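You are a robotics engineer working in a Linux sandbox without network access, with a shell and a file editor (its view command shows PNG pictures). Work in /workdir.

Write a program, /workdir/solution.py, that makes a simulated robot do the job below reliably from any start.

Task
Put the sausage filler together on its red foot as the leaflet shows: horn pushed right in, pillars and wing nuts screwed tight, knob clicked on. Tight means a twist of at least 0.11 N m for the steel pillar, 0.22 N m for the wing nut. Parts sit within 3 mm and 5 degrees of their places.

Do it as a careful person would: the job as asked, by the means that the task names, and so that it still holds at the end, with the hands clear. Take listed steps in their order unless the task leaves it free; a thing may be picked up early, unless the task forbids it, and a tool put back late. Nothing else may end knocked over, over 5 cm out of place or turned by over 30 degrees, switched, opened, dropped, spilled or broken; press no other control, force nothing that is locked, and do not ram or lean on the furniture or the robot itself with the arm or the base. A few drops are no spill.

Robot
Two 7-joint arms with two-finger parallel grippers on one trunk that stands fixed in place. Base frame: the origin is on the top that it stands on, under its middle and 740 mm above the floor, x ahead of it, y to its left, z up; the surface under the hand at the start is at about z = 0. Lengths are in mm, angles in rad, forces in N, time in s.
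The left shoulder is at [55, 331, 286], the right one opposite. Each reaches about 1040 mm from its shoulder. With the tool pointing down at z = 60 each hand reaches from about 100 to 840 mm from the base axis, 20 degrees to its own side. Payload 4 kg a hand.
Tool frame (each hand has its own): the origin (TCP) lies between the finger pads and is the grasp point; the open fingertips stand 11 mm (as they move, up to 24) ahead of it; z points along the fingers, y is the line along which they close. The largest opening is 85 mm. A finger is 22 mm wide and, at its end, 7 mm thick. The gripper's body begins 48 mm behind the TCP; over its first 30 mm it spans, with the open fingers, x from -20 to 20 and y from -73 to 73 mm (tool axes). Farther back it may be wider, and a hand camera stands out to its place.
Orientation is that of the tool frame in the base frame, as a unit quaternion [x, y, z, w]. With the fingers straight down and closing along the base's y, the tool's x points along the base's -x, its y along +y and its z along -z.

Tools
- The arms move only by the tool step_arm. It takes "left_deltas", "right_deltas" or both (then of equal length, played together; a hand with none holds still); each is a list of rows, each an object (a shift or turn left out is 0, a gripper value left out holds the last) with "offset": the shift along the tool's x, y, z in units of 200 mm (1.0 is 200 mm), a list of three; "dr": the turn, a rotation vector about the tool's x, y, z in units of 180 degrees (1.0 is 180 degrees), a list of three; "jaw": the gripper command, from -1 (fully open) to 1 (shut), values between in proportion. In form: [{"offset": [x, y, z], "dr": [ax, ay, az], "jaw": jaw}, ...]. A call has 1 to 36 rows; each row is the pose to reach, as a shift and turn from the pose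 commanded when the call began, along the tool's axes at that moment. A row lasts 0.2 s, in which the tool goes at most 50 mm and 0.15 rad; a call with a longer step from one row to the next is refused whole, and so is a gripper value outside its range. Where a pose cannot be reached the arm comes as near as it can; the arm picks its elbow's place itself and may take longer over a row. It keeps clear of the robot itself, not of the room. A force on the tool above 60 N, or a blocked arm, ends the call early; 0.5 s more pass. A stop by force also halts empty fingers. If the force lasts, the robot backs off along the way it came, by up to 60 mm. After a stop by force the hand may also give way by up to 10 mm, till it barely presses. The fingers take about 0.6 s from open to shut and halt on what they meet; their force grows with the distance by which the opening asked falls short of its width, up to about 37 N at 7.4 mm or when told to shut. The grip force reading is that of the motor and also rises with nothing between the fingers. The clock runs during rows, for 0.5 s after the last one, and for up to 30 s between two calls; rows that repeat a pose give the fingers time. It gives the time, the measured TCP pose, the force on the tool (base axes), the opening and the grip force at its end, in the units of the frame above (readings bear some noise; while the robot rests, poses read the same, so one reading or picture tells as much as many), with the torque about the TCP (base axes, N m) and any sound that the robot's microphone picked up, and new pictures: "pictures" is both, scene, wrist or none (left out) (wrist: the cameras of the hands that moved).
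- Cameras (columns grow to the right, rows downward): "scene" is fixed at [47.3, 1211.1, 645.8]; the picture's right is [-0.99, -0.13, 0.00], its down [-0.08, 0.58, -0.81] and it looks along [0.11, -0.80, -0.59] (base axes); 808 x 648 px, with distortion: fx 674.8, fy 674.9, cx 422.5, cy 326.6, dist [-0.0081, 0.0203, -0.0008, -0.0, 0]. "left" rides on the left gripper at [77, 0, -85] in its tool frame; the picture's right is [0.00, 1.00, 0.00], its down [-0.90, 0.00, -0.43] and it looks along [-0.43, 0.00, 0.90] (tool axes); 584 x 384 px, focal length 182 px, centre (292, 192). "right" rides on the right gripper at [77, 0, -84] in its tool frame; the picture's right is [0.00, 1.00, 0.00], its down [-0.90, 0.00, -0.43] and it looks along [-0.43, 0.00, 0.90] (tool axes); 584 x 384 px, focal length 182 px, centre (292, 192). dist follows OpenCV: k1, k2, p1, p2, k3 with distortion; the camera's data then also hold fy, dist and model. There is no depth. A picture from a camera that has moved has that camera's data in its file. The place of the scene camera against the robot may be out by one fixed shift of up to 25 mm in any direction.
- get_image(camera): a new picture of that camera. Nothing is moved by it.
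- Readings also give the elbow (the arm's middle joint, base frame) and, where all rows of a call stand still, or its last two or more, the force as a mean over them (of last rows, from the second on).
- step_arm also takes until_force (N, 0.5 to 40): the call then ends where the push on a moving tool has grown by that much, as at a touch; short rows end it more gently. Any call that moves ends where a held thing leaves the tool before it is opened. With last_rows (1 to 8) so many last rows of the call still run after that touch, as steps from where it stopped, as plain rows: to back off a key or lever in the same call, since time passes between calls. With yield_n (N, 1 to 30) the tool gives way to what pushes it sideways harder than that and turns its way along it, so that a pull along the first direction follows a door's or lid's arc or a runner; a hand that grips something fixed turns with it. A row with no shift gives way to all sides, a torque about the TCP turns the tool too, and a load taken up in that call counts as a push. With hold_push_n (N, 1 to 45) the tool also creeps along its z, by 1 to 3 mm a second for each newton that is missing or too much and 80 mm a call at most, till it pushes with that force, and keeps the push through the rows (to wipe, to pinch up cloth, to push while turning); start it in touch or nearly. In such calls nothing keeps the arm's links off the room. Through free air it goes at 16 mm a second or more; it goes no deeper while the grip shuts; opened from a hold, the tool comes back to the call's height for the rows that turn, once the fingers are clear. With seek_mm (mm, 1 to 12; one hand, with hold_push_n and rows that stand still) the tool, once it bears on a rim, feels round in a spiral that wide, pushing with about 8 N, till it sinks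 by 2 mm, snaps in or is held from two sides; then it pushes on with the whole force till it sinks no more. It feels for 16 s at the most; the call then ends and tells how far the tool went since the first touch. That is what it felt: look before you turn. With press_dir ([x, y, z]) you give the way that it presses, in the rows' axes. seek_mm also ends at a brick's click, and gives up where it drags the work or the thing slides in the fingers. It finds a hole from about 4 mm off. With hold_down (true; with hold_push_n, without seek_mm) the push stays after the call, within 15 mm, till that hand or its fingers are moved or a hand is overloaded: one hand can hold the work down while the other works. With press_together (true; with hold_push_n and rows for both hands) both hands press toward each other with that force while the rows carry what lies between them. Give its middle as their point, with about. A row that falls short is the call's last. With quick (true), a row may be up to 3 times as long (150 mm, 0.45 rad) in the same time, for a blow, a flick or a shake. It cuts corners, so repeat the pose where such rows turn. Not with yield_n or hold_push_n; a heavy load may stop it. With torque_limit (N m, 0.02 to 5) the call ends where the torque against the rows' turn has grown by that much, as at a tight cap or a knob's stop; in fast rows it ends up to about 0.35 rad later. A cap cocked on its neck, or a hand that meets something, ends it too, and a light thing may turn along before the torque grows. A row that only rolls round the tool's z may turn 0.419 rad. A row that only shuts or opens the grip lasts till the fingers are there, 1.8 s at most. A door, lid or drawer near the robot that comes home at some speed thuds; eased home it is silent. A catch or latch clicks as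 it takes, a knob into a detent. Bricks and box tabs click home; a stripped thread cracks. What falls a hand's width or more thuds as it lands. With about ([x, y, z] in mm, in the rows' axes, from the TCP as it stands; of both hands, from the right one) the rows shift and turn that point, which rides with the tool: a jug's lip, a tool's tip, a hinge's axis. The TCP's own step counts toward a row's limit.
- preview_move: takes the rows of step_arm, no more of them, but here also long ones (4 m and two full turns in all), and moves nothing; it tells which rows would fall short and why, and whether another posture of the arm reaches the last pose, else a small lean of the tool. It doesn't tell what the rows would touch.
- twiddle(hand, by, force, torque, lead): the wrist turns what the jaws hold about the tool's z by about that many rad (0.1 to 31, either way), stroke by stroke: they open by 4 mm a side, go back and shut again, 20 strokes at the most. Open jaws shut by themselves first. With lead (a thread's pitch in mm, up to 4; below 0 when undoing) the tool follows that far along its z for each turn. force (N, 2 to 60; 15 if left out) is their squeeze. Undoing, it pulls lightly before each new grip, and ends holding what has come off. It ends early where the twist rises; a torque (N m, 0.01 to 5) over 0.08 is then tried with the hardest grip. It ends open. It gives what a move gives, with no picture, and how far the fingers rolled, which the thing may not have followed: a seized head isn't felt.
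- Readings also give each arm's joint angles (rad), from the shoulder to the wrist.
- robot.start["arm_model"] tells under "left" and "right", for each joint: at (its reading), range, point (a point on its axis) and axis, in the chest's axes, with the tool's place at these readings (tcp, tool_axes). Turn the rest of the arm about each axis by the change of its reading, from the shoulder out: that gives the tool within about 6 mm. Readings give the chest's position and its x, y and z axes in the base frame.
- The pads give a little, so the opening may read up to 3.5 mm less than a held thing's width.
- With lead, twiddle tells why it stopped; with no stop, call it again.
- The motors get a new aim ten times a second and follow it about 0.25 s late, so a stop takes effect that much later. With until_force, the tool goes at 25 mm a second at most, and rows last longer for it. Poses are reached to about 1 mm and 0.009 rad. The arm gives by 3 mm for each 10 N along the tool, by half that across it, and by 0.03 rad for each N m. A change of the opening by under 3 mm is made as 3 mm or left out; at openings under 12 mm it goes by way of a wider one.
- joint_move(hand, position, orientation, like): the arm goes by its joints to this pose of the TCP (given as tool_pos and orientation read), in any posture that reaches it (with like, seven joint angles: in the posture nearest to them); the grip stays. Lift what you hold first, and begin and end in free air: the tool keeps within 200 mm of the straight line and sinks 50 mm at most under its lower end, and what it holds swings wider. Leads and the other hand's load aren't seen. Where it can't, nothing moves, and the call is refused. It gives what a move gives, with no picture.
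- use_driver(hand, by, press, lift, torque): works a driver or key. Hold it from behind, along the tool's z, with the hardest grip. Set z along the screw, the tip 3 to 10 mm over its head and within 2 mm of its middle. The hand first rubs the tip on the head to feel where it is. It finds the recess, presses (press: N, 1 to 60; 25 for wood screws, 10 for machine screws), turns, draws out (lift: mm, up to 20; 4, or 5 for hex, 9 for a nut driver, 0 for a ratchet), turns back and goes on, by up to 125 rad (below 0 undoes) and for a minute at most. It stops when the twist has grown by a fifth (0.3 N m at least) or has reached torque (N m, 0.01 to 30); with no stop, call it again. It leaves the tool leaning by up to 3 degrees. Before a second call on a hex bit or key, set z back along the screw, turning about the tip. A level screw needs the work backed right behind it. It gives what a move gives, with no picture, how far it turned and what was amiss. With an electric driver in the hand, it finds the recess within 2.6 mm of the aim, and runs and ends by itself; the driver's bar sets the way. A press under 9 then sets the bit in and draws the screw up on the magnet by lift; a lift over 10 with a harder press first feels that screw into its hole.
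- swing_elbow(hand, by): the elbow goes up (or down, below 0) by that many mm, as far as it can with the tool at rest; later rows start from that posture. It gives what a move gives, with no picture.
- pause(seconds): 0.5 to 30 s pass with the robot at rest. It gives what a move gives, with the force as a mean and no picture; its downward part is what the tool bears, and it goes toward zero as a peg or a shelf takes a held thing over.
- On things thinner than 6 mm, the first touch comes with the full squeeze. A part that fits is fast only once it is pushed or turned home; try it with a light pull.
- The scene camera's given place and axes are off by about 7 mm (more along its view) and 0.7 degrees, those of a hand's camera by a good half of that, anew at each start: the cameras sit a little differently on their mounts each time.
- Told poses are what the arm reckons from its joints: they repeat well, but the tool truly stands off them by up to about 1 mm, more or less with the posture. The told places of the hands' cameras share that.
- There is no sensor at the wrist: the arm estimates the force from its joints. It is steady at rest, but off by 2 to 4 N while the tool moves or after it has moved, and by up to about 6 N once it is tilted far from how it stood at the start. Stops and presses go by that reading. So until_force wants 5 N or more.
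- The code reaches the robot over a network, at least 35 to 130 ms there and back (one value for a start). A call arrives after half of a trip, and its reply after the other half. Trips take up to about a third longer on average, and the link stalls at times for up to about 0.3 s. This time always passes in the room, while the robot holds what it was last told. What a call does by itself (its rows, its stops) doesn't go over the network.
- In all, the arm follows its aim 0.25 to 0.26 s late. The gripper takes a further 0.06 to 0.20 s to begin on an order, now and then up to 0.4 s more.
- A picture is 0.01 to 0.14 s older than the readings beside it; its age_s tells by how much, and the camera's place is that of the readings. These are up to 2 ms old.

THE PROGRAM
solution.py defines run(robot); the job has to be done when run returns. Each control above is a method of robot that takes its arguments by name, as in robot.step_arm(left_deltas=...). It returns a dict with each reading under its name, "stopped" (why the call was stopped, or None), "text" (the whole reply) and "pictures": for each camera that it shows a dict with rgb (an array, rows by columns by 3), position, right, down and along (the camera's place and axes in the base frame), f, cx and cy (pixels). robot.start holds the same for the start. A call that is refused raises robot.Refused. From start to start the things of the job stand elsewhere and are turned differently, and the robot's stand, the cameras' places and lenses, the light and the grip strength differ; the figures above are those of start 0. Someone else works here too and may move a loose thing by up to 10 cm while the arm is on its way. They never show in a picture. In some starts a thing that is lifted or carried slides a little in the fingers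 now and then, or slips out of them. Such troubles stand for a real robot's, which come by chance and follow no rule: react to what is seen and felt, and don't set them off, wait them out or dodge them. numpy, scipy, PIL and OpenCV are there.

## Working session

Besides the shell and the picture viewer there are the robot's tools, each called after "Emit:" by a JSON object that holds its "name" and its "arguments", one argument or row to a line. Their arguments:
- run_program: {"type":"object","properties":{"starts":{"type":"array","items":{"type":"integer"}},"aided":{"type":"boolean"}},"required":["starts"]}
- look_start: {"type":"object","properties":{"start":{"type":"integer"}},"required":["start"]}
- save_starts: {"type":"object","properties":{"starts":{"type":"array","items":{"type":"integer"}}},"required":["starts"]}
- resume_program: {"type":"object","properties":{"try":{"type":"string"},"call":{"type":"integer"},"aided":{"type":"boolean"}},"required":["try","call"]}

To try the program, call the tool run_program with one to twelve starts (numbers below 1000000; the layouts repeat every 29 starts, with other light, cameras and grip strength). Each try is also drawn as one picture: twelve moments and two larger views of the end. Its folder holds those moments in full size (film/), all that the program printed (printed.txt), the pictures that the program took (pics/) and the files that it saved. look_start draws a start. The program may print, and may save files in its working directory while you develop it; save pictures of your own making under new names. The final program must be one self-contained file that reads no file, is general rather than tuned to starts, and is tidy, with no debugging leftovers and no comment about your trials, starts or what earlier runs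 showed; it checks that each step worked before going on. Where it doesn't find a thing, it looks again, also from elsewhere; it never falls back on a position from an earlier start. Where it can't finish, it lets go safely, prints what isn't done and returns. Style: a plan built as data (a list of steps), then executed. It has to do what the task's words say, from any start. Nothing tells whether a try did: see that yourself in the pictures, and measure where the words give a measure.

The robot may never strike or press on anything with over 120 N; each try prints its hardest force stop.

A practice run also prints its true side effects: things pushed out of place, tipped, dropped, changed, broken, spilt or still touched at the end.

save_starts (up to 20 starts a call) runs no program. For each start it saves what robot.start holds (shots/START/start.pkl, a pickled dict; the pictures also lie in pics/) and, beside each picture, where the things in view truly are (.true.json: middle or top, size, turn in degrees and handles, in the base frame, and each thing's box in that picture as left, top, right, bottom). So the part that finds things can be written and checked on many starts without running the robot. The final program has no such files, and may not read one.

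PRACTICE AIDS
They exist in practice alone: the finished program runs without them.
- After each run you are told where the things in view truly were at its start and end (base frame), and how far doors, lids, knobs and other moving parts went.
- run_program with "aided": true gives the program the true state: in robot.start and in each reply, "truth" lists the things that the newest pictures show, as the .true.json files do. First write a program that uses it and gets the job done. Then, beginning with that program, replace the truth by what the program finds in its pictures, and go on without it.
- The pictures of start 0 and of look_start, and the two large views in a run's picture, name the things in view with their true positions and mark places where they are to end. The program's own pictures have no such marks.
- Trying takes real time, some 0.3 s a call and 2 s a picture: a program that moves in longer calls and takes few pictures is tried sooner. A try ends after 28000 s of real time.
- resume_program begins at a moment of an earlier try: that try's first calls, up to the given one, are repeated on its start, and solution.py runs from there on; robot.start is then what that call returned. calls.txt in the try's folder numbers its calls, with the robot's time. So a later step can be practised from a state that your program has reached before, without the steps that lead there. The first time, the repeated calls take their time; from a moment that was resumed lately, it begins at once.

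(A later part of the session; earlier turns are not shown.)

```bash
cd /workdir && cat src/40_arm.py src/50_room.py src/55_bench.py src/60_moves.py
```

```text
# ------------------------------------------------------------------ the arms

ROW_SHIFT, ROW_TURN, ROW_ROLL, ROWS_PER_CALL = 45.0, 0.135, 0.4, 36
WIDEST = 85.0
UPPER_ARM, FOREARM, WRIST_BEHIND = 421.0, 314.5, 310.0
JOINTS_LOW = np.array([-2.2, -2.0, -1, 0.3, -2.5, 0.2, -2.9])
JOINTS_HIGH = np.array([1.55, 2.0, 1, 2.46, 2.5, 1.97, 2.9])
HALF_TURN = np.array([-0.8, 0, 0, 0, 0, 0, 2.8])  # how the left arm's joints share a clockwise half turn of the tool
HIGH, OPEN_TABLE = 320.0, 230.0


class Trouble(Exception):
    """A move or a check that did not work out."""


def line(start, end, shift=ROW_SHIFT, angle=ROW_TURN, about=(0, 0, 0)):
    """Poses along the straight way from start to end."""
    change = np.r_[end.apply(about) - start.apply(about), turn_of(end.R @ start.R.T)]
    count = int(1 + max(length(change[:3]) / shift, length(change[3:]) / angle))
    return [start.nudged(change * (k + 1) / count, np.asarray(about, float)) for k in range(count)]


class Rig:
    """The robot with its newest readings."""

    def __init__(self, robot):
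        self.robot, self.readings, self.snaps = robot, robot.start, 0
        self.arms = [Arm(self, side) for side in ("left", "right")]

    def call(self, control, **arguments):
        try:
            reply = getattr(self.robot, control)(**arguments)
        except self.robot.Refused as refusal:
            raise Trouble(f"{control} was refused: {refusal}") from refusal
        if "left_tool_pos" in reply:
            self.readings = reply
        self.snaps += "snap" in reply["text"].partition("heard:")[2]
        if "left the tool" in reply["text"]:
            raise Trouble("the part slipped out of the fingers")
        return reply


class Arm:
    def __init__(self, rig, side):
        self.rig, self.side, self.lens = rig, side, Lens()
        self.shoulder = np.r_[rig.readings["arm_model"][side]["point"][0][:2], 0] + rig.readings["chest position"]
        self.outward = np.sign(self.shoulder[1])

    def reading(self, name):
        return np.array(self.rig.readings[f"{self.side}_{name}"], float)

    @property
    def pose(self):
        return Pose(self.reading("tool_pos"), Rotation.from_quat(self.reading("orientation")).as_matrix())

    @property
    def opening(self):
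        return float(self.reading("width"))

    def joints(self, pose):
        """The joint angles at this pose with the elbow on top; the right arm's mirror the left arm's."""
        wrist = pose.p - WRIST_BEHIND * pose.R[:, 2] - self.shoulder
        elbow = np.arccos(np.clip((wrist @ wrist - UPPER_ARM ** 2 - FOREARM ** 2) / (2 * UPPER_ARM * FOREARM), -1, 1))
        lean = np.arctan2(length(wrist[:2]), wrist[2]) - bearing(UPPER_ARM * X + FOREARM * heading(elbow))
        rest = (turn(bearing(wrist) * Z) @ turn((lean + elbow) * Y)).T @ pose.R
        left = [-bearing(wrist), lean, 0, elbow, -bearing(rest[:, 2]), np.arccos(min(rest[2, 2], 1)), -bearing(rest[2])]
        return left * self.outward ** np.arange(1, 8)

    def pose_at(self, joints):
        """The tool's pose at these joint angles, with the elbow on top."""
        swing, lean, _, elbow, twist, bend, roll = joints * self.outward ** np.arange(1, 8)
        upper, lower = [turn(-swing * Z) @ turn(angle * Y) for angle in (lean, lean + elbow)]
        R = lower @ turn(-twist * Z) @ turn(bend * Y) @ turn((roll + PI) * Z)
        return Pose(self.shoulder + (UPPER_ARM * upper + FOREARM * lower + WRIST_BEHIND * R)[:, 2], R)

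    def way(self, start, end):
        """The poses through which the tool passes when the joints go evenly from start to end."""
        first, last = self.joints(start), self.joints(end)
        first[6] = self.reading("joint angles")[6]
        return [self.pose_at(joints) for joints in np.linspace(first, last, 30)]

    def slack(self, pose, screwing=False):
        """How far the joints stay from their limits between this pose and high above it."""
        joints = [self.joints(pose), self.joints(pose.at_height(HIGH))]
        joints.append(joints[0] + screwing * self.outward * HALF_TURN)
        return min((joints - JOINTS_LOW).min(), (JOINTS_HIGH - joints).min())

    def perch(self, point, roll=0.0):
        """A high and easy pose from which the hand looks down on the point."""
        way = np.maximum(point, (OPEN_TABLE, -np.inf, 0)) - self.shoulder
        azimuth = self.outward * np.clip(self.outward * bearing(way), -1.1, 1.4)
        place = self.shoulder + np.clip(length(way[:2]), 270, 570) * heading(azimuth)
        return Pose(place, pointing_down(azimuth + PI + roll)).at_height(HIGH)

    def rows(self, poses, opening=None):
        jaw = {} if opening is None else {"jaw": float(np.clip(1 - 2 * opening / WIDEST, -1, 1))}
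        steps = [self.pose.inverse() @ pose for pose in poses]
        return {f"{self.side}_deltas": [
            {"offset": (step.p / 200).tolist(), "dr": (turn_of(step.R) / PI).tolist(), **jaw} for step in steps]}

    def play(self, poses, opening=None, **options):
        """Follow the poses; tells whether something ended the move early."""
        for first in range(0, len(poses), ROWS_PER_CALL):
            if self.rig.call("step_arm", **self.rows(poses[first:first + ROWS_PER_CALL], opening), **options)["stopped"]:
                return True
        return False

    def move(self, goal, opening=None):
        """Go straight to the goal."""
        if self.play(line(self.pose, goal), opening) or length(self.pose.p - goal.p) > 8:
            raise Trouble(f"the {self.side} hand was held up at {self.pose.p.round()}")

    def feel(self, goal, force, pace=2.0):
        """Go slowly towards the goal, and tell whether a touch came first."""
        return self.play(line(self.pose, goal, pace), until_force=force)

    def swing(self, goal):
        """Go by the joints, which also brings the elbow back on top."""
        reply = self.rig.call("joint_move", hand=self.side, position=goal.p.tolist(), like=self.joints(goal).tolist(),
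                              orientation=Rotation.from_matrix(goal.R).as_quat().tolist())
        if reply["stopped"]:
            raise Trouble(f"the {self.side} arm was held up: {reply['stopped']}")

    def spin(self, angle, **options):
        """Roll the tool, anticlockwise from above."""
        count = int(1 + abs(angle) / ROW_ROLL)
        return self.play([self.pose @ upright(0, 0, 0, -angle * (k + 1) / count) for k in range(count)], **options)

    def grip(self, opening):
        self.play([self.pose], opening)

    def look(self):
        picture = self.rig.call("get_image", camera=self.side)["pictures"][self.side]
        return View(picture, self.lens, self.pose, self.opening)
# ------------------------------------------------------------------ the room

CELL = 2.0
MAP_CORNER, MAP_SIZE = np.array([-300.0, -1300.0]), (650, 1300)
BARE = -100.0


class Room:
    """How high things stand over the table, cell by cell."""

    def __init__(self, heights=None):
        self.heights = np.full(MAP_SIZE, BARE, np.float32) if heights is None else heights
        self.grown = cache(lambda margin: grow(self.heights, margin / CELL))

    @staticmethod
    def cells(points):
        return tuple(np.clip(((points[..., :2] - MAP_CORNER) / CELL + 0.5).astype(int), 0, np.subtract(MAP_SIZE, 1)).T)

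    def with_points(self, clouds):
        """With those points that stand clearly above the table and that another cloud bears out."""
        clouds, heights = [cloud[cloud[:, 2] > 14] for cloud in clouds], self.heights.copy()
        everything = KDTree(np.vstack(clouds))
        for cloud in clouds:
            near_all, near_own = [tree.query_ball_point(cloud, 8, return_length=True) for tree in (everything, KDTree(cloud))]
            sure = cloud[(near_all >= 8) & (near_all - near_own >= 3)]
            np.maximum.at(heights, self.cells(sure), sure[:, 2])
        return Room(grow(heights, 1))

    def with_things(self, things):
        pieces = [pose.apply(solid.corners) for shape, pose in things for solid in shape.solids]
        layer = Room().heights
        for corners in sorted(pieces, key=lambda corners: corners[:, 2].max()):
            paint(layer, (corners[:, 1::-1] - MAP_CORNER[::-1]) / CELL, corners[:, 2].max())
        return Room(np.maximum(self.heights, layer))

    def without(self, things, margin):
        """Without what was seen of these things."""
        theirs = Room().with_things(things).grown(margin)
        return Room(np.where(self.heights < theirs + 40, np.float32(BARE), self.heights))

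    def overlap(self, points, margin):
        """How far the points would have to rise to pass over all that stands within the margin."""
        return (self.grown(margin)[self.cells(points)] - points[:, 2]).max()
SEEN, LIKELY = 0.22, 0.1
MAST = Shape(rod(50, 0, 110), box((-120, 74), (-30, 30), (0, 110)), rod(24, 110, 400))
ARM_BASE = Shape(rod(50, 0, 400))


class Bench:
    """What is known of the table: the kit's things, and the room that everything else takes up."""

    def __init__(self, names, chest, shoulders):
        self.parts = [Part(KINDS[name]) for name in ("foot", "block", *names)]
        self.foot, self.block = self.parts[:2]
        self.posts = [(MAST, upright(*chest[:2]))] + [(ARM_BASE, upright(*place[:2])) for place in shoulders]
        self.others = Room()
        self.kit_area = None

    def known(self, *but):
        return [part for part in self.parts if not part.lost and part not in but]

    def loose(self, *but):
        return [part for part in self.known(*but) if part.kind.pinches and not part.fitted]

    def screens(self, part):
        """The things that may hide some of this part."""
        return [other.thing for other in self.known(part) if other.distance(part.middle) < 160]

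    def room(self, *but, extra=()):
        return self.others.with_things([part.thing for part in self.known(*but)] + list(extra))

    def chart(self, clouds):
        """Take note of all that is no part of the kit, and of the area over which the kit is spread."""
        self.others = Room().with_points(clouds).without([part.thing for part in self.known()], 20).without(self.posts, 45)
        self.kit_area = Delaunay(np.vstack([part.pose.apply(part.kind.shape.corners)[:, :2] for part in self.known()]))

    def confirm(self, part, views):
        """Bring the part's place up to date; it counts as lost if the pictures do not show it there."""
        seen = lay_on_table(part.kind, part.pose, views, (6, 4, 2.5, 1.5, 1.5), self.screens(part))
        part.lost = seen.support < SEEN
        part.pose = part.pose if part.lost else seen.pose

    def search(self, overview, parts, fallen):
        """Give each lost part the best sighting of its kind that no other thing accounts for."""
        kinds = {part.kind: None for part in parts if part.lost}
        sightings = [sighting for kind in kinds for sighting in
                     overview.sightings(kind, [rest for rest in kind.rests if fallen or not rest.tilt.any()])]
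        for rating, kind, pose in sorted(sightings, key=lambda sighting: -sighting.rating):
            found = Part(kind, pose)
            seeker = next((part for part in parts if part.lost and part.kind is kind), None)
            if seeker and rating > LIKELY and not any(
                    other.holds(found.middle) or found.holds(other.middle) for other in self.known()):
                seeker.pose, seeker.lost = pose, False

    def free_spots(self, room, count=6):
        """Roomy places amid the kit, well apart from each other."""
        space = CELL * cv2.distanceTransform(np.uint8(room.heights == BARE), cv2.DIST_L2, 5)
        places = np.array([*product(np.arange(OPEN_TABLE - 30, 500, 10), self.foot.pose.p[1] + np.arange(-400, 400, 10))])
        places = places[self.kit_area.find_simplex(places) >= 0]
        spots = []
        for place in places[np.argsort(-space[Room.cells(places)])]:
            if len(spots) < count and all(length(place - spot[:2]) > 90 for spot in spots):
                spots.append(np.r_[place, 0])
        return spots
# ------------------------------------------------------------------ choosing moves

STEEPEST = 1.06
CROWDING = {20: 0.0, 12: 0.3, 6: 1.0, 2: 3.0}
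EXTRA_MOVE = 4.0

Grip = namedtuple("Grip", "pinch tilt tool")
Move = namedtuple("Move", "part arm grip start end fits")


def is_feasible(tool):
    return -tool.R[2, 2] > np.cos(STEEPEST) and abs(tool.R[2, 1]) < 0.1


@cache
def grips(kind):
    """The tool's poses on such a part, in the part's axes, drawn back where the fingers would meet the table."""
    found = []
    for pinch, flip, tilt in product(kind.pinches, (0, PI), np.radians([*range(-180, 180, 15), -22.5, -7.5, 7.5, 22.5])):
        axes = pointing_down(pinch.yaw + flip, tilt)
        tool = Pose(pinch.point + (pinch.bite - fingertip(pinch.width)) * axes[:, 2], axes)
        tips = np.outer((-11, 11), X) + fingertip(pinch.width) * Z
        lying = [pose for pose in (kind.resting(rest) @ tool for rest in kind.rests) if is_feasible(pose)]
        if lying:
            tool = tool @ upright(0, 0, min(0, *[(2 - pose.apply(tips)[:, 2].min()) / pose.R[2, 2] for pose in lying]))
            if not touches_hand(tool.inverse().apply(kind.shape.edges[:, :3]), pinch.opening):
                found.append(Grip(pinch, abs(tilt), tool))
    return found


def reach_points(pinch):
    """The hand on its way to a grip: still open, and as far down as the closing fingers will come."""
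    return hand_points(pinch.opening) + (fingertip(pinch.width) - fingertip(pinch.opening)) * Z


class Planner:
    """Weighs arms and grips for taking a part to its seat, if need be by way of a free spot."""

    def __init__(self, bench, arms, assembly):
        self.bench, self.arms, self.assembly = bench, arms, assembly
        self.setbacks = Counter()

    def effort(self, arm, grip, pose, room, step=None):
        """What it costs to have the hand on the part at this pose, which is on the table or at a step's seat."""
        tool, threaded = pose @ grip.tool, step and step.threaded
        if not is_feasible(tool) or step and not grip.pinch.fits or threaded and grip.tilt:
            return np.inf
        slack = arm.slack(tool, bool(threaded))
        if slack < 0:
            return np.inf
        points = tool.apply(reach_points(grip.pinch))
        if step:
            out = self.bench.foot.pose.R @ step.out
            slack = min(slack, arm.slack(tool.moved(step.entry * out)))
            points = np.vstack([points + step.drop * out, points + step.entry * out])
        if slack < 0 or points[:, 2].min() < 1:
            return np.inf
        crowding = next((cost for margin, cost in CROWDING.items() if room.overlap(points, margin) < 0), np.inf)
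        unbalanced = grip.pinch.fits and pose.R[2, 2] < 0.99
        return crowding + unbalanced + (12 if step else 4) * np.arccos(min(-tool.R[2, 2], 1)) ** 2 + 6 * max(0, 0.25 - slack)

    def options(self, kind, poses, room, step=None):
        """For each arm and grip, the least effort over the poses, and which pose has it."""
        efforts = np.array([[self.effort(arm, grip, pose, room, step) for pose in poses]
                            for arm, grip in product(self.arms, grips(kind))])
        return efforts.min(1), [poses[k] for k in efforts.argmin(1)]

    def set_downs(self, part, rests):
        """Poses on free spots, out of the way of the filler to come."""
        room = self.bench.room(extra=self.assembly + self.bench.posts)
        for spot, rest in product(self.bench.free_spots(room), [rest for rest in rests if not rest.floor]):
            lying = part.kind.resting(rest)
            for yaw in np.arange(0, 2 * PI - 0.01, 2 * PI / 12)[:12 // min(len(part.kind.alike(lying)), 12)]:
                pose = upright(*spot, yaw) @ lying
                if room.overlap(pose.apply(part.kind.shape.edges[:, :3]) * (1, 1, 0), 12) < 0:
                    yield pose

    def spot_for(self, arm, cargo):
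        """Where to put down a part that is in the fingers."""
        room = self.bench.room(cargo.part, extra=self.bench.posts)
        grip = cargo.grip._replace(tool=cargo.held.inverse())
        poses = [pose for spot in self.set_downs(cargo.part, cargo.part.kind.rests) for pose in cargo.part.kind.alike(spot)]
        poses += cargo.part.kind.alike(cargo.part.pose)
        efforts = [self.effort(arm, grip, pose, room) + length(pose.p - arm.pose.p) / 200 - 3 * pose.R[2, 2] for pose in poses]
        if min(efforts, default=np.inf) == np.inf:
            raise Trouble(f"there is no room to put the {cargo.part.kind.name} down")
        return poses[np.argmin(efforts)]

    def first_move(self, part, step, ignored=()):
        """The effort and the first move of the best way to the step's seat, or without a step to a free spot."""
        kind, room = part.kind, self.bench.room(part, *ignored, extra=self.bench.posts)
        choices = list(product(self.arms, grips(kind)))
        taking, starts = self.options(kind, kind.alike(part.pose), room)
        taking = taking + [self.setbacks[part, arm, id(grip)] for arm, grip in choices]
        if step:
            seats = spun(self.bench.foot.pose @ step.seat, ROUND if step.threaded else kind.symmetry)
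            last, ends = self.options(kind, seats, room, step)
            entering = self.bench.foot.pose @ step.seat.moved(step.entry * step.out)
            if room.overlap(entering.apply(kind.shape.edges[:, :3]), 4) > -2:
                last = last + np.inf
        else:
            last, ends = np.array([0 if grip.pinch.fits and not grip.tilt else np.inf for _, grip in choices]), None
        stops = [(last, ends, 0.0)] if step else []
        if not step or (taking + last).min() > EXTRA_MOVE:
            rests = kind.rests if part.pose.R[2, 2] < -0.3 else kind.rests[:1]
            spots = [self.options(kind, kind.alike(pose), room) for pose in self.set_downs(part, rests)]
            onward = [EXTRA_MOVE + (efforts + last).min() for efforts, _ in spots]
            stops += [(efforts, poses, min(direct, *[EXTRA_MOVE + (efforts + other).min() + rest
                                                     for (other, _), rest in zip(spots, onward)]))
                      for (efforts, poses), direct in zip(spots, onward)]
        ways = [((taking + efforts).min() + rest, (taking + efforts).argmin(), poses) for efforts, poses, rest in stops]
        effort, k, poses = min(ways, key=lambda way: way[0], default=(np.inf, 0, starts))
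        return effort, Move(part, *choices[k], starts[k], poses[k], poses is ends)

    def unblocked_move(self, parts, step):
        """The best first move of one of these parts, or else a move of a loose part that is in its way."""
        effort, move = min((self.first_move(part, step) for part in parts), key=lambda way: way[0])
        if effort < np.inf:
            return move
        part = move.part
        ends = [part.middle] + ([self.bench.foot.pose.apply(step.seat.p + step.entry * step.out)] if step else [])
        near = sorted(self.bench.loose(part), key=lambda other: min(map(other.distance, ends)))[:6]
        blocker = next((other for count, other in enumerate(near, 1)
                        if self.first_move(part, step, near[:count])[0] < np.inf), None)
        effort, move = self.first_move(blocker, None) if blocker else (np.inf, None)
        if effort == np.inf:
            raise Trouble(f"there is no room to move the {part.kind.name}")
        return move

    def next_move(self, step):
        """What to move next for this step; parts that it would shut in are shifted first."""
        candidates = [part for part in self.bench.loose() if part.kind.name == step.kind]
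        seated = (candidates[0].kind.shape, self.bench.foot.pose @ step.seat)
        before = self.bench.room(*self.bench.loose(), extra=self.bench.posts)
        after = before.with_things([seated])
        for part in self.bench.loose(*candidates[:len(candidates) == 1]):
            if part.distance(seated[1].p) < 200:
                now, later = [self.options(part.kind, part.kind.alike(part.pose), room)[0].min() for room in (before, after)]
                if later > now + 2:
                    return self.unblocked_move([part], None)
        return self.unblocked_move(candidates, step)
```

```bash
cd /workdir && cat src/70_job.py src/90_plan.py
```

```text
# ------------------------------------------------------------------ moving about

OVER_PARTS = 178.0
HELD_FAST = np.array([2, 0.3, 0.4, 0.005, 0.03, 0.02])
HELD_LOOSELY = np.array([5, 0.3, 5, 0.005, 0.2, 0.02])


@dataclass
class Cargo:
    """A part in the fingers, with its pose in the tool's axes."""

    part: Part
    grip: Grip
    held: Pose


class Hands:
    """Looks, takes and carries, with one arm at a time while the other waits at the side."""

    def __init__(self, rig, bench):
        self.rig, self.bench = rig, bench
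        self.arm = self.cargo = None
        self.feet = {}

    def free_level(self, poses, floor):
        """The lowest height at which the hand and what it holds clear the floor and all things at these poses."""
        points = hand_points(WIDEST)
        if self.cargo:
            points = np.vstack([points, self.cargo.held.apply(self.cargo.part.kind.shape.edges[:, :3])])
        room = self.bench.room(self.cargo and self.cargo.part)
        lack = max(max(room.overlap(placed, 20) + 25, floor - placed[:, 2].min())
                   for placed in (pose.apply(points) for pose in poses))
        return min(HIGH + 20, poses[0].p[2] + lack)

    def fly_over(self, goal):
        """Go to the pose, or as low over it as is free, above all loose parts."""
        arm = self.arm
        level = self.free_level(arm.way(arm.pose.at_height(HIGH - 70), goal.at_height(HIGH - 70)), OVER_PARTS)
        if arm.pose.p[2] < level - 2:
            arm.move(arm.pose.at_height(level))
        if not self.cargo and arm.opening < WIDEST - 2:
            arm.grip(WIDEST)
        arm.swing(goal.at_height(max(level, goal.p[2])))

    def descend(self, goal):
        """Go straight down to the pose, on guard for a touch."""
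        if self.arm.feel(goal.moved(4 * Z), 9, pace=5):
            raise Trouble(f"something is in the way at {self.arm.pose.p.round()}")
        self.arm.move(goal)

    def park(self):
        arm = self.arm
        self.fly_over(arm.perch(arm.shoulder + 430 * heading(0.95 * arm.outward)).moved(40 * Z))

    def use(self, arm):
        if self.arm not in (None, arm):
            self.park()
        self.arm = arm

    def sweep(self, arm, shift):
        """Pictures from a zigzag along this arm's half of the table."""
        self.use(arm)
        views = []
        for k, y in enumerate(np.arange(-30, 900, 60)):
            go = arm.move if k % 5 else self.fly_over
            go(Pose(np.array([310 + shift + 25 * (-1) ** k, arm.outward * y, HIGH + 10]),
                    pointing_down(arm.outward * PI / 2, -max(0, y - 600) / 600)))
            views.append(arm.look())
        return views

    def circle(self, arm, point):
        """Pictures from four sides, with the hand as low over the point as is safe."""
        self.use(arm)
        poses = [arm.perch(point, roll) for roll in (-2.3, -0.8, 0.8, 2.3)]
        level, views = self.free_level(poses, OVER_PARTS), []
        for pose in poses:
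            self.fly_over(pose.at_height(level))
            views.append(arm.look())
        return views

    def glance(self, *parts):
        """See that these parts, and the tall ones near the hand, still stand where they did."""
        view = self.arm.look()
        for part in self.bench.loose():
            corners, before = part.pose.apply(part.kind.shape.corners), part.middle
            tall = corners[:, 2].max() > 40 and part.distance(view.tool.p) < 180 and view.shows(corners).mean() > 0.9
            if tall or part in parts:
                self.bench.confirm(part, [view])
                if part.lost or part.distance(before) > 8:
                    raise Trouble(f"the {part.kind.name} is not where it was")

    def take(self, move):
        arm, part, pinch = move.arm, move.part, move.grip.pinch
        self.use(arm)
        self.fly_over(move.start @ move.grip.tool)
        part.pose = move.start
        self.glance(part)
        arm.move((part.pose @ move.grip.tool).at_height(arm.pose.p[2]), pinch.opening)
        self.descend((part.pose @ move.grip.tool).moved(45 * Z))
        self.glance(part)
        self.descend(part.pose @ move.grip.tool)
        arm.grip(pinch.squeeze)
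        if abs(arm.opening - pinch.width) > 3:
            raise Trouble(f"the grip on the {part.kind.name} reads {arm.opening} mm")
        meant, actual = move.grip.tool.inverse(), arm.pose.inverse() @ part.pose
        slide = (actual.apply(pinch.point) - meant.apply(pinch.point)) * (1, 0, 1)
        held = meant.nudged(np.r_[slide, turn_of(actual.R @ meant.R.T) * Y], np.array(pinch.point))
        self.cargo = Cargo(part, move.grip, held)

    def see_cargo(self):
        """Find how the part sits in the fingers, in which it may have slid; tells whether it is there."""
        view, cargo = self.arm.look(), self.cargo
        guesses = [(0, HELD_FAST)] + [(drop, HELD_LOOSELY) for drop in (0, 5, 10)]
        fits = [fit(cargo.part.kind.shape, (view.tool @ cargo.held).moved(-drop * Z), [view], spread,
                    (4, 3, 2, 1.5, 1.5), view.tool.R, cargo.grip.pinch.point) for drop, spread in guesses]
        best = max(fits, key=lambda found: found.support * (1.35 if found is fits[0] else 1))
        if best.support < SEEN:
            return False
        cargo.held = view.tool.inverse() @ best.pose
        return True

    def bring(self, pose):
        """Carry the part over this pose, and down till it hangs just above it."""
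        self.fly_over(pose.moved(20 * Z) @ self.cargo.held.inverse())
        self.descend(pose.moved(14 * Z) @ self.cargo.held.inverse())
        if not self.see_cargo():
            raise Trouble(f"the {self.cargo.part.kind.name} does not show in the fingers")

    def let_go(self, pose):
        self.arm.grip(self.cargo.grip.pinch.opening)
        self.cargo.part.pose, self.cargo = pose, None

    def set_down(self, pose):
        self.bring(pose)
        self.arm.move(pose.moved(8 * Z) @ self.cargo.held.inverse())
        self.arm.feel(pose.moved(-2 * Z) @ self.cargo.held.inverse(), 5)
        self.let_go(pose)


# ------------------------------------------------------------------ fitting

PITCH, CATCH_TURN = 1.25, 3.0
ATTEMPTS = 6
HOPS = ([(0, 0, yaw) for yaw in (0.012, -0.012)]
        + [(*(radius * heading(2 * PI * k / count))[:2], 0) for radius, count in ((1.2, 6), (2.4, 10)) for k in range(count)]
        + [(0, 0, yaw) for yaw in (0.024, -0.024)])
ON_SEAT = np.array([1.5, 1.5, 3, 0.03, 0.03, 0.3])


class Job(Hands):
    def __init__(self, robot, plan):
        rig = Rig(robot)
        shoulders = [arm.shoulder for arm in rig.arms]
        super().__init__(rig, Bench([step.kind for step in plan], rig.readings["chest position"], shoulders))
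        self.plan, self.planner, self.doubts = plan, None, []

    def get_bearings(self):
        """Find the foot, true up the hands' cameras on it, find the parts and chart all else."""
        bench, foot = self.bench, self.bench.foot
        for self.arm in reversed(self.rig.arms):
            self.park()
        for shift in (0, -40, 40):
            sweeps = {arm: self.sweep(arm, shift) for arm in self.rig.arms}
            views = sum(sweeps.values(), [])
            bench.search(Overview(views, (310, 0), (200, 760)), [foot], fallen=False)
            if not foot.lost:
                break
        else:
            raise Trouble("the foot is not to be seen")
        for arm in reversed(self.rig.arms):
            if foot.distance(arm.shoulder) < 700:
                near = [view for view in sweeps[arm] if foot.distance(view.camera().p) < 200]
                foot.pose = self.feet[arm] = fit(FOOT, foot.pose, self.circle(arm, foot.pose.p) + near, ON_TABLE,
                                                 (12, 8, 6, 4, 3, 2, 1.5, 1.5), lens=arm.lens).pose
        bench.search(self.kit_overview(views), bench.parts, fallen=False)
        bench.chart([relief(view, (before, after)) for sweep in sweeps.values()
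                     for before, view, after in zip(sweep, sweep[1:], sweep[2:]) if foot.distance(view.camera().p) < 620])
        assembly = [(KINDS[step.kind].shape, foot.pose @ step.seat.moved(k * step.entry * step.out))
                    for step in self.plan for k in (0, 1)]
        self.planner = Planner(bench, list(self.feet), assembly)

    def kit_overview(self, views):
        foot = self.bench.foot
        return Overview([view for view in views if foot.distance(view.camera().p) < 620], (280, foot.pose.p[1]), (300, 450))

    def look_round(self, point):
        """Check the things near the point, and look there for those that are lost."""
        arm = min(self.feet, key=lambda arm: length((arm.perch(point).p - point)[:2]) + 20 * (arm is not self.arm))
        views = self.circle(arm, point)
        for part in self.bench.known():
            if not part.fitted and part is not self.bench.foot and part.distance(point) < 150:
                self.bench.confirm(part, views)
        self.bench.search(Overview(views, point, (230, 230)), self.bench.parts, fallen=True)

    def recover(self):
        """After trouble: put down what the hand holds, and look where things have gone."""
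        place = self.arm.pose.p
        if self.cargo and abs(self.arm.opening - self.cargo.grip.pinch.width) < 3 and self.see_cargo():
            self.set_down(self.planner.spot_for(self.arm, self.cargo))
        elif self.cargo:
            self.cargo.part.lost = True
            self.let_go(self.arm.pose @ self.cargo.held)
        else:
            self.arm.grip(max(self.arm.opening, min(self.arm.opening + 12, 40)))
        self.look_round(place)
        for part in self.bench.parts:
            if part.lost and part.pose and part.distance(place) > 100:
                self.look_round(part.middle)
            part.pose = None if part.lost else part.pose

    def find(self, name):
        """Make sure that a loose part of this kind is known, if need be by sweeping the table anew."""
        for shift in (-40, 40, None):
            if any(part.kind.name == name for part in self.bench.loose()):
                return
            if shift:
                views = sum((self.sweep(arm, shift) for arm in self.feet), [])
                self.bench.search(Overview(views, (300, self.bench.foot.pose.p[1]), (360, 700)), self.bench.parts, fallen=True)
        raise Trouble(f"no loose {name} is to be seen")

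    def insert(self, step, seat):
        """Feel the part into its seat, and step aside a little wherever it catches."""
        arm, out, across = self.arm, self.feet[self.arm].R @ step.out, self.feet[self.arm].R[:, 1]
        self.bring(seat.moved(step.entry * out))
        to_tool = self.cargo.held.inverse()
        if step.threaded and -to_tool.R[2, 2] < np.cos(0.1):
            raise Trouble(f"the {step.kind} sits askew in the fingers")
        aim, centre, gap, hops = seat, seat, step.entry, iter(HOPS)
        arm.move(aim.moved(gap * out + 8 * Z) @ to_tool)
        while True:
            for lift in (4, 0):
                arm.move(aim.moved(gap * out + lift * (Z if gap == step.entry else out)) @ to_tool)
            arm.feel(aim.moved(-3 * out) @ to_tool, step.force)
            short = ((arm.pose @ self.cargo.held).p - seat.p) @ out
            if short < step.proud and (not step.threaded or self.catch_thread()):
                return
            if short < gap - 12:
                centre, hops = aim, iter(HOPS)
            gap, hop = min(step.entry, max(short, step.proud) + 4), next(hops, None)
            arm.move(arm.pose.moved((gap + 4 - short if hop else step.entry - short) * out))
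            if not hop:
                raise Trouble(f"the {step.kind} does not go in")
            aim = centre.nudged(np.r_[hop[0] * across + hop[1] * np.cross(across, out), hop[2] * out])

    def catch_thread(self):
        """Give the part its first half turn under a light push; tells whether it then holds a pull."""
        arm, foot_of_part = self.arm, self.cargo.held.p
        arm.play(line(arm.pose, arm.pose.nudged(np.r_[0, 0, 0, -CATCH_TURN * Z], foot_of_part), about=foot_of_part), hold_push_n=8)
        pressed = arm.pose
        arm.feel(pressed.moved(7 * Z), 18, pace=1.5)
        return arm.pose.p[2] < pressed.p[2] + 2.5

    def tighten_pillar(self, part, grip):
        self.arm.move(Pose((part.pose @ grip.tool).p + 3 * Z, pointing_down(self.arm.pose.yaw)))
        for _ in range(5):
            reply = self.rig.call("twiddle", hand=self.arm.side, by=28, force=20, torque=0.3, lead=PITCH)
            if "rose to the torque" in reply["text"] and reply["fingers rolled"] < 0.06:
                return
        raise Trouble("the pillar does not come tight")

    def tighten_nut(self, part, grip):
        """Half turns with a wide new grip for each, till the wings force the fingers apart, which takes 0.4 N m."""
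        arm = self.arm
        for stroke in range(14):
            arm.grip(48)
            arm.spin(PI)
            arm.move(Pose((part.pose @ grip.tool).p + max(0, 5 - stroke * PITCH / 2) * Z, pointing_down(arm.pose.yaw)))
            arm.grip(0)
            snug, halfway, wary = arm.opening, arm.pose.yaw - PI / 2, stroke > 7
            for _ in range(30):
                left = PI / 2 + wrap(arm.pose.yaw - halfway)
                if left < 0.06:
                    break
                wary |= arm.spin(-0.12 if wary else -left, torque_limit=0.45)
                if arm.opening > snug + 0.8:
                    part.pose = upright(*part.pose.p, arm.pose.yaw)
                    return arm.grip(grip.pinch.opening)
        raise Trouble("the wing nut does not come tight")

    def press_ring(self, part, _):
        """Push it down the spigot with a fingertip on either side."""
        arm = self.arm
        easiest = arm.perch(part.pose.p).yaw
        slanting = easiest + wrap(self.feet[arm].yaw + PI / 4 - easiest, PI / 2)
        for yaw, force in ((slanting, 8), (slanting + PI / 2, 12), (slanting, 16)):
            down = Pose(part.pose.apply(RING.corners.max(0) * Z) + fingertip(55) * Z, pointing_down(yaw))
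            self.fly_over(down)
            arm.move(down.at_height(arm.pose.p[2]), 55)
            self.descend(down.moved(28 * Z))
            arm.feel(down.moved(-1.5 * Z), force)
            if arm.pose.p[2] < down.p[2] + 2:
                return
        raise Trouble("the ring does not go down the spigot")

    def press_knob(self, part, _):
        arm = self.arm
        over = Pose(part.pose.apply(KNOB.corners.max(0) * Z) + (fingertip(0) + 5) * Z, pointing_down(arm.pose.yaw))
        arm.move(arm.pose.at_height(over.p[2] + 20))
        arm.move(over.moved(20 * Z), 0)
        self.descend(over)
        for push in (12, 24, 36, 45):
            arm.play([arm.pose] * 6, hold_push_n=push)
            if self.rig.snaps:
                return
        raise Trouble("the knob does not click")

    def shows_in_place(self, part):
        """Whether the part is seen where it belongs, from more sides if the first picture leaves doubt."""
        arm = self.arm
        arm.move(arm.pose.at_height(max(arm.pose.p[2] + 30, self.free_level([arm.pose], 0))))
        arm.grip(WIDEST)
        spread = ON_SEAT * (1, 1, 1, 1, 1, not part.kind.is_round(part.pose))
        for look in (lambda: [arm.look()], lambda: self.circle(arm, part.middle)):
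            seen = fit(part.kind.shape, part.pose, look(), spread, about=part.kind.shape.middle, screens=self.bench.screens(part))
            if seen.support > SEEN and length(seen.pose.apply(part.kind.shape.middle) - part.middle) < 4:
                return True
        return False

    def follow_up(self, part, doubt):
        """After a failed check: fit the part anew if it lies on the table, else leave it and note the doubt."""
        seat = part.pose
        part.fitted, part.lost = False, True
        self.look_round(seat.p)
        if not part.lost:
            raise Trouble(f"the {part.kind.name} has fallen off")
        part.pose, part.fitted, part.lost = seat, True, False
        self.doubts.append(str(doubt))

    def carry_out(self, step):
        """Make the next move for this step; tells whether it was the one that fits the part."""
        self.find(step.kind)
        move = self.planner.next_move(step)
        self.planner.setbacks[move.part, move.arm, id(move.grip)] += 0.5
        self.rig.snaps = 0
        self.take(move)
        if not move.fits:
            self.set_down(move.end)
            return False
        seat = self.feet[self.arm] @ self.bench.foot.pose.inverse() @ move.end
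        self.insert(step, seat)
        self.let_go(upright(*seat.p, (self.arm.pose @ self.cargo.held).yaw))
        move.part.fitted = True
        try:
            if step.secure:
                step.secure(self, move.part, move.grip)
            if not self.shows_in_place(move.part):
                raise Trouble(f"the {step.kind} does not show in its place")
        except Trouble as doubt:
            self.follow_up(move.part, doubt)
        return True

    def do(self, step):
        troubles, upset = 0, False
        for _ in range(3 * ATTEMPTS):
            try:
                if upset:
                    self.recover()
                    upset = False
                if self.carry_out(step):
                    return
            except Trouble as trouble:
                print(f"{step.kind}: {trouble}")
                troubles, upset = troubles + 1, True
                if troubles == ATTEMPTS:
                    break
        raise Trouble(f"the {step.kind} could not be fitted")

    def withdraw(self):
        """Put down whatever the hand still holds, and take it out of the way."""
        with suppress(Trouble):
            if self.cargo:
                self.arm.feel(self.arm.pose.at_height(0), 5, pace=5)
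                self.let_go(self.arm.pose @ self.cargo.held)
        with suppress(Trouble):
            if self.arm:
                self.park()
# ------------------------------------------------------------------ the plan

Step = namedtuple("Step", [
    "kind", "seat",  # the kind of part, and its seat on the foot
    "entry",  # how far out it is lined up
    "proud",  # how far out it may stop when it has gone in
    "secure",  # what makes it fast
    "threaded",
    "drop",  # how far out the hand has to let go
    "force",  # the push that feels it in
    "out"], defaults=[None, False, 0, 6, Z])

PLAN = [
    Step("horn", upright(-89, 0, 21.5), 34, 3, force=8, out=-X),
    Step("pillar", upright(0, -STUD_SPAN, BOSS_TOP), 13, 6, Job.tighten_pillar, threaded=True),
    Step("pillar", upright(0, STUD_SPAN, BOSS_TOP), 13, 6, Job.tighten_pillar, threaded=True),
    Step("ring", upright(0, 0, SHOULDER), 26, 19.5, Job.press_ring, drop=17),
    Step("barrel", upright(0, 0, 63), 18, 6, force=9),
    Step("piston", upright(0, 0, SPIGOT_TOP), 84, 15),
    Step("crossbar", upright(0, 0, 154, PI / 2), 58, 8),
    Step("nut", upright(0, -STUD_SPAN, 168), 12, 8.5, Job.tighten_nut, threaded=True),
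    Step("nut", upright(0, STUD_SPAN, 168), 12, 8.5, Job.tighten_nut, threaded=True),
    Step("buffer", upright(0, 0, 168), 44, 10),
    Step("knob", upright(0, 0, 193), 19, 6, Job.press_knob),
]


def run(robot):
    job, left = Job(robot, PLAN), list(PLAN)
    try:
        job.get_bearings()
        while left:
            job.do(left[0])
            print(f"{left.pop(0).kind}: done")
    except Trouble as trouble:
        print(f"Stopped, as {trouble}. Not done: {', '.join(step.kind for step in left)}.")
    job.withdraw()
    for doubt in job.doubts:
        print(f"Perhaps not done: {doubt}.")
```

```bash
cd /workdir && cat dev/build.py dev/go.sh dev/spy.py dev/x4.py dev/log.py dev/sub.py dev/rv.py dev/bench3.py; ls dev runs; du -sh runs; df -h . | tail -1
```

```text
import sys,glob
# build.py [extra files...]  -> solution.py ; without extras: the clean program
parts=[open(f).read().strip('\n') for f in sorted(glob.glob('/workdir/src/*.py'))]
txt='\n\n\n'.join(parts)+'\n'
for f in sys.argv[1:]: txt+=open(f).read()
open('/workdir/solution.py','w').write(txt)
compile(txt,'solution.py','exec')
#!/bin/bash
# go.sh            -> harness build; go.sh RUN STEP -> resume build, prints the call number
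cd /workdir
if [ -z "$1" ]; then python3 dev/build.py dev/spy.py dev/x4.py; exit; fi
d=$(ls -d /workdir/runs/$1*); echo "RESUME=('$d',$2)" > dev/out/resume.py
python3 dev/build.py dev/spy.py dev/x4.py dev/out/resume.py; basename $d; grep "STEP $2 " $d/spy.txt


# ---- dev only ----
import pickle as _pk, time as _tm
class Spy:
    def __init__(s,robot):
        s._r=robot; s.start=robot.start; s.Refused=robot.Refused; s.n=0; s.truth=robot.start.get('truth'); s.log=open('spy.txt','w'); s.t0=_tm.time()
        _pk.dump(robot.start,open('start.pkl','wb'))
    def __getattr__(s,name):
        f=getattr(s._r,name)
        def g(**kw):
            s.n+=1
            try: r=f(**kw)
            except s.Refused as e:
                print(s.n,name,'REFUSED',e,file=s.log,flush=True); raise
            if r.get('truth'): s.truth=r['truth']
            h=kw.get('hand') or kw.get('camera') or ('left' if 'left_deltas' in kw else 'right')
            std=('t:','left_','right_','chest','truth')
            extra=' | '.join(l for l in r['text'].split('\n') if not l.startswith(std) and 'joints allow' not in l)
            opts={k:(len(v) if k.endswith('deltas') else v) for k,v in kw.items()}
            rd=' '.join(f"{k}={r.get(h+'_'+kk)}" for k,kk in (('p','tool_pos'),('F','ft_force'),('T','wrist_torque'),('w','width'),('g','gripper_force'))) if h+'_tool_pos' in r else ''
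            q=r.get(h+'_joint angles')
            print(s.n,r.get('t'),name,opts,rd,'q='+','.join(f'{x:.2f}' for x in q) if q else '',extra,file=s.log,flush=True)
            if r.get('pictures'): _pk.dump(r,open(f'r{s.n:04d}.pkl','wb'))
            return r
        return g
def say(*a):
    print(*a); print('   #',*a,file=_SPY.log,flush=True)
np.set_printoptions(precision=2,suppress=True,linewidth=200)

NAME={'red foot':'foot','pillar block':'block','white filling horn':'horn','steel pillar':'pillar','orange seal ring':'ring','steel barrel':'barrel','white piston':'piston','red crossbar':'crossbar','wing nut':'nut','rubber buffer':'buffer','wooden push knob':'knob'}
def note(*a): print('   #',*a,file=_SPY.log,flush=True)
def vs_truth(name,pose):
    sh=KINDS[name].shape; m=pose.apply(sh.middle)
    T=[t for t in _SPY.truth or [] if NAME.get(t['name'])==name]
    if not T: return 'no truth'
    t=min(T,key=lambda t:length(m-t['centre']))
    return f"err {m-t['centre']} yaw {np.degrees(pose.yaw):.1f}/{t['yaw']} tilt {np.degrees(np.arccos(min(1,pose.R[2,2]))):.1f}/{t.get('tilt')} z0 {t.get('foot_top_z')}"
_fit=fit; _quiet=[0]
def fit(shape,pose,views,*a,**k):
    f=_fit(shape,pose,views,*a,**k)
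    if not _quiet[0]:
        name=[n for n,kd in KINDS.items() if kd.shape is shape][0]
        note('fit',name,f'n={len(views)} sup={f.support:.2f} moved',f.pose.apply(shape.middle)-pose.apply(shape.middle),vs_truth(name,f.pose))
    return f
def _wrap(cls,name,before=None,after=None):
    g=getattr(cls,name)
    def h(self,*a,**k):
        note('>',name,before(self,*a,**k) if before else '')
        r=g(self,*a,**k)
        if after: note('<',name,after(self,r,*a))
        return r
    setattr(cls,name,h)
_sight=Overview.sightings
def _sg(self,kind,rests,count=10):
    S=sorted(_sight(self,kind,rests,count),key=lambda s:-s.rating)
    note('sightings',kind.name,[(round(float(s.rating),2),*s.pose.apply(kind.shape.middle).round().astype(int).tolist()) for s in S[:4]]); return S
Overview.sightings=_sg
_search=Bench.search
def _s(self,ov,parts,fallen):
    lost=[p for p in parts if p.lost]; _quiet[0]=1; _search(self,ov,parts,fallen); _quiet[0]=0
    for p in lost: note('search',p.kind.name,'LOST' if p.lost else (p.middle.round(),vs_truth(p.kind.name,p.pose)))
Bench.search=_s
_wrap(Hands,'take',lambda s,m:f'{m.part.kind.name} {m.arm.side} tilt {np.degrees(m.grip.tilt):.0f} fits {m.fits} {m.start.p}->{m.end.p}')
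for _n in ('bring','set_down','let_go','circle','see_cargo'): _wrap(Hands,_n)
for _n in ('insert','recover','look_round','shows_in_place'): _wrap(Job,_n)
_wrap(Job,'catch_thread',after=lambda s,r:r)
_feel=Arm.feel
def _f(self,goal,force,pace=2.0):
    r=_feel(self,goal,force,pace); c=_JOB.cargo
    note('feel',r,'short',self.pose.p-goal.p,(self.pose@c.held).p if c else ''); return r
Arm.feel=_f
_init=Job.__init__
def _i(self,*a):
    global _JOB
    _JOB=self; _init(self,*a)
Job.__init__=_i
def _state():
    b=_JOB.bench
    return dict(parts=[(p.pose and tuple(p.pose),p.lost,p.fitted) for p in b.parts],others=b.others.heights,area=b.kit_area.points,
        lens=[(a.lens.error,[(tuple(t),tuple(c)) for t,c in a.lens.sightings]) for a in _JOB.rig.arms],feet={a.side:tuple(p) for a,p in _JOB.feet.items()},arm=_JOB.arm.side)
_do=Job.do; _k=[0]
def _d(self,step):
    k=[i for i,s in enumerate(PLAN) if s is step][0]
    st=_state(); st['others']=st['others'].astype(np.float16); _pk.dump(st,open(f'state{k}.pkl','wb')); note('=========== STEP',k,step.kind,'at spy call',_SPY.n)
    _do(self,step)
Job.do=_d
_print=print
def print(*a,**k):
    _print(*a,**k)
    if 'file' not in k: _print('   ##',*a,file=_SPY.log,flush=True)
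_run=run
def run(robot):
    global _SPY
    _SPY=Spy(robot)
    if RESUME:
        d,k=RESUME; st=_pk.load(open(f'{d}/state{k}.pkl','rb')) if isinstance(d,str) else d
        _SPY.start.setdefault('arm_model',_pk.load(open(f'{d}/start.pkl','rb'))['arm_model'])
        def gb(job):
            b=job.bench
            for p,(pose,p.lost,p.fitted) in zip(b.parts,st['parts']): p.pose=pose and Pose(*pose)
            b.others=Room(st['others'].astype(np.float32)); b.kit_area=Delaunay(st['area'])
            for a,(e,s) in zip(job.rig.arms,st['lens']):
                a.lens.error=e
                for t,c in s: a.lens.note(Pose(*t),Pose(*c))
                if a.side in st['feet']: job.feet[a]=Pose(*st['feet'][a.side])
                if a.side==st['arm']: job.arm=a
            job.planner=Planner(b,list(job.feet),[(KINDS[s.kind].shape,b.foot.pose@s.seat.moved(j*s.entry*s.out)) for s in PLAN for j in (0,1)])
            do=job.do; job.do=lambda step: None if [i for i,s in enumerate(PLAN) if s is step][0]<k else do(step)
        Job.get_bearings=gb
    _run(_SPY)
RESUME=None
import sys,glob,re
n=int(sys.argv[1]); d=glob.glob(f'/workdir/runs/{n:03d}_*')[0]
L=open(d+'/spy.txt').read().split('\n')
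a,b=(int(sys.argv[2]),int(sys.argv[3])) if len(sys.argv)>3 else (0,10**9)
mode=sys.argv[4] if len(sys.argv)>4 else 'all'
k=0
for l in L:
    m=re.match(r'(\d+) ',l)
    if m: k=int(m.group(1))
    if not a<=k<=b: continue
    if m and (mode=='notes' or ('get_image' in l)): continue
    l=l.replace('step_arm ','').replace("'left_deltas'",'L').replace("'right_deltas'",'R').replace("'",'').replace(', ',',').replace('np.float64','')
    l=re.sub(r'position: \[.*?\],like.*?\}','}',l); l=re.sub(r' +',' ',l)
    print((f'{k}' if not m else '')+l[:330])
def sub(f,a,b,n=1):
    f='/workdir/'+f; s=open(f).read(); assert a in s,(f,a); open(f,'w').write(s.replace(a,b) if n==0 else s.replace(a,b,n))
from lib import *
NAME={'pillar block':'block','white filling horn':'horn','steel pillar':'pillar','orange seal ring':'ring','steel barrel':'barrel','white piston':'piston','red crossbar':'crossbar','wing nut':'nut','rubber buffer':'buffer','wooden push knob':'knob'}
import re
def view_at(n,k):
    d=run_dir(n); r=reply(n,k); side,p=list(r['pictures'].items())[0]
    st=pickle.load(open(sorted(glob.glob(d+'/state*.pkl'))[-1],'rb')); e,s=st['lens'][side=='right']
    lens=Lens(); lens.error=e
    for t,c in s: lens.note(Pose(*t),Pose(*c))
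    w=85
    for l in open(d+'/spy.txt'):
        m=re.match(r'(\d+) .* w=([\d.]+)',l)
        if m and int(m.group(1))<k: w=float(m.group(2))
    cam=Pose(np.array(p['position'],float),Rotation.from_matrix(np.c_[p['right'],p['down'],p['along']]).as_matrix())
    return View(p,lens,cam.moved(-lens.offset)@lens.mount.inverse(),w),r.get('truth')
def true_pose(T,name,near=None):
    ts=[t for t in T if NAME.get(t['name'])==name]; t=ts[0] if near is None else min(ts,key=lambda t:length(np.subtract(t['centre'][:2],near)))
    yaw=np.radians(t['yaw']+90*(name in('horn','pillar'))); sh=KINDS[name].shape; p=upright(0,0,0,yaw)
    return p.moved(t['centre']-p.apply(sh.middle))
from bench2 import *
def planner(job):
    b=job.bench; foot=b.foot
    arms=[a for a in job.rig.arms if foot.distance(a.shoulder)<700]
    assembly=[(KINDS[st.kind].shape,foot.pose@st.seat.moved(k*st.entry*st.out)) for st in PLAN for k in (0,1)]
    return Planner(b,arms,assembly)
def dry(job,pl,steps):
    out=[]
    for st in steps:
        for _ in range(5):
            try: m=pl.next_move(st)
            except Trouble as e: out.append(f'!!{st.kind}:{e}'); return out
            room=job.bench.room(m.part,extra=job.bench.posts)
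            e1=pl.effort(m.arm,m.grip,m.start,room); e2=pl.effort(m.arm,m.grip,m.end,room,st if m.fits else None)
            if not m.fits or e1>0.7 or e2>1.1: out.append(f"{'' if m.fits else 'SHIFT '}{m.part.kind.name}/{m.arm.side[0]}{round(np.degrees(m.grip.tilt)) or ''} {e1:.1f}+{e2:.1f}"+('' if m.fits else f' {m.start.p[:2].round()}->{m.end.p[:2].round()}'))
            m.part.pose=m.end; m.part.fitted=m.fits
            if m.fits: break
        else: out.append('!!loop'); return out
    return out
if __name__=='__main__':
  for s in STARTS[int(sys.argv[1]):int(sys.argv[2])]:
    job,TA,top=restore(s); pl=planner(job); t0=time.time()
    print(s%29,[a.side[0] for a in pl.arms],'; '.join(dry(job,pl,PLAN)),f't={time.time()-t0:.0f}',flush=True)
dev:
bench1.py
bench2.py
bench3.py
build.py
data.py
det.py
det2.py
detrep.py
e1.py
explore_lib.py
geo.py
go.sh
lib.py
log.py
m_foot.py
m_parts.py
out
rv.py
sheet.py
spy.py
ster.py
sub.py
t.py
t2.py
t3.py
vis.py
x1.py
x2.py
x3.py
x4.py
xlib.py

runs:
002_start1
004_start7
005_start21
006_start21
007_start21
008_start0
009_start21
010_start21
011_start21
012_start21
013_start21
014_start6
015_start6
016_start35
017_start35
018_start35
019_start35
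020_start35
021_start35
022_start35
023_start35
024_start35
025_start35
026_start35
027_start35
028_start35
029_start35
030_start29
030_start30
031_start31
031_start32
031_start33
031_start34
031_start36
031_start37
031_start38
031_start39
031_start40
031_start41
031_start42
031_start64
032_start34
032_start54
033_start43
033_start54
034_start44
034_start45
034_start46
034_start47
034_start48
034_start49
034_start50
034_start51
034_start52
034_start53
034_start55
034_start56
035_start44
036_start47
037_start47
038_start47
039_start47
1.9G	runs
/dev/vda        252G  3.6G   78G   5% /
```

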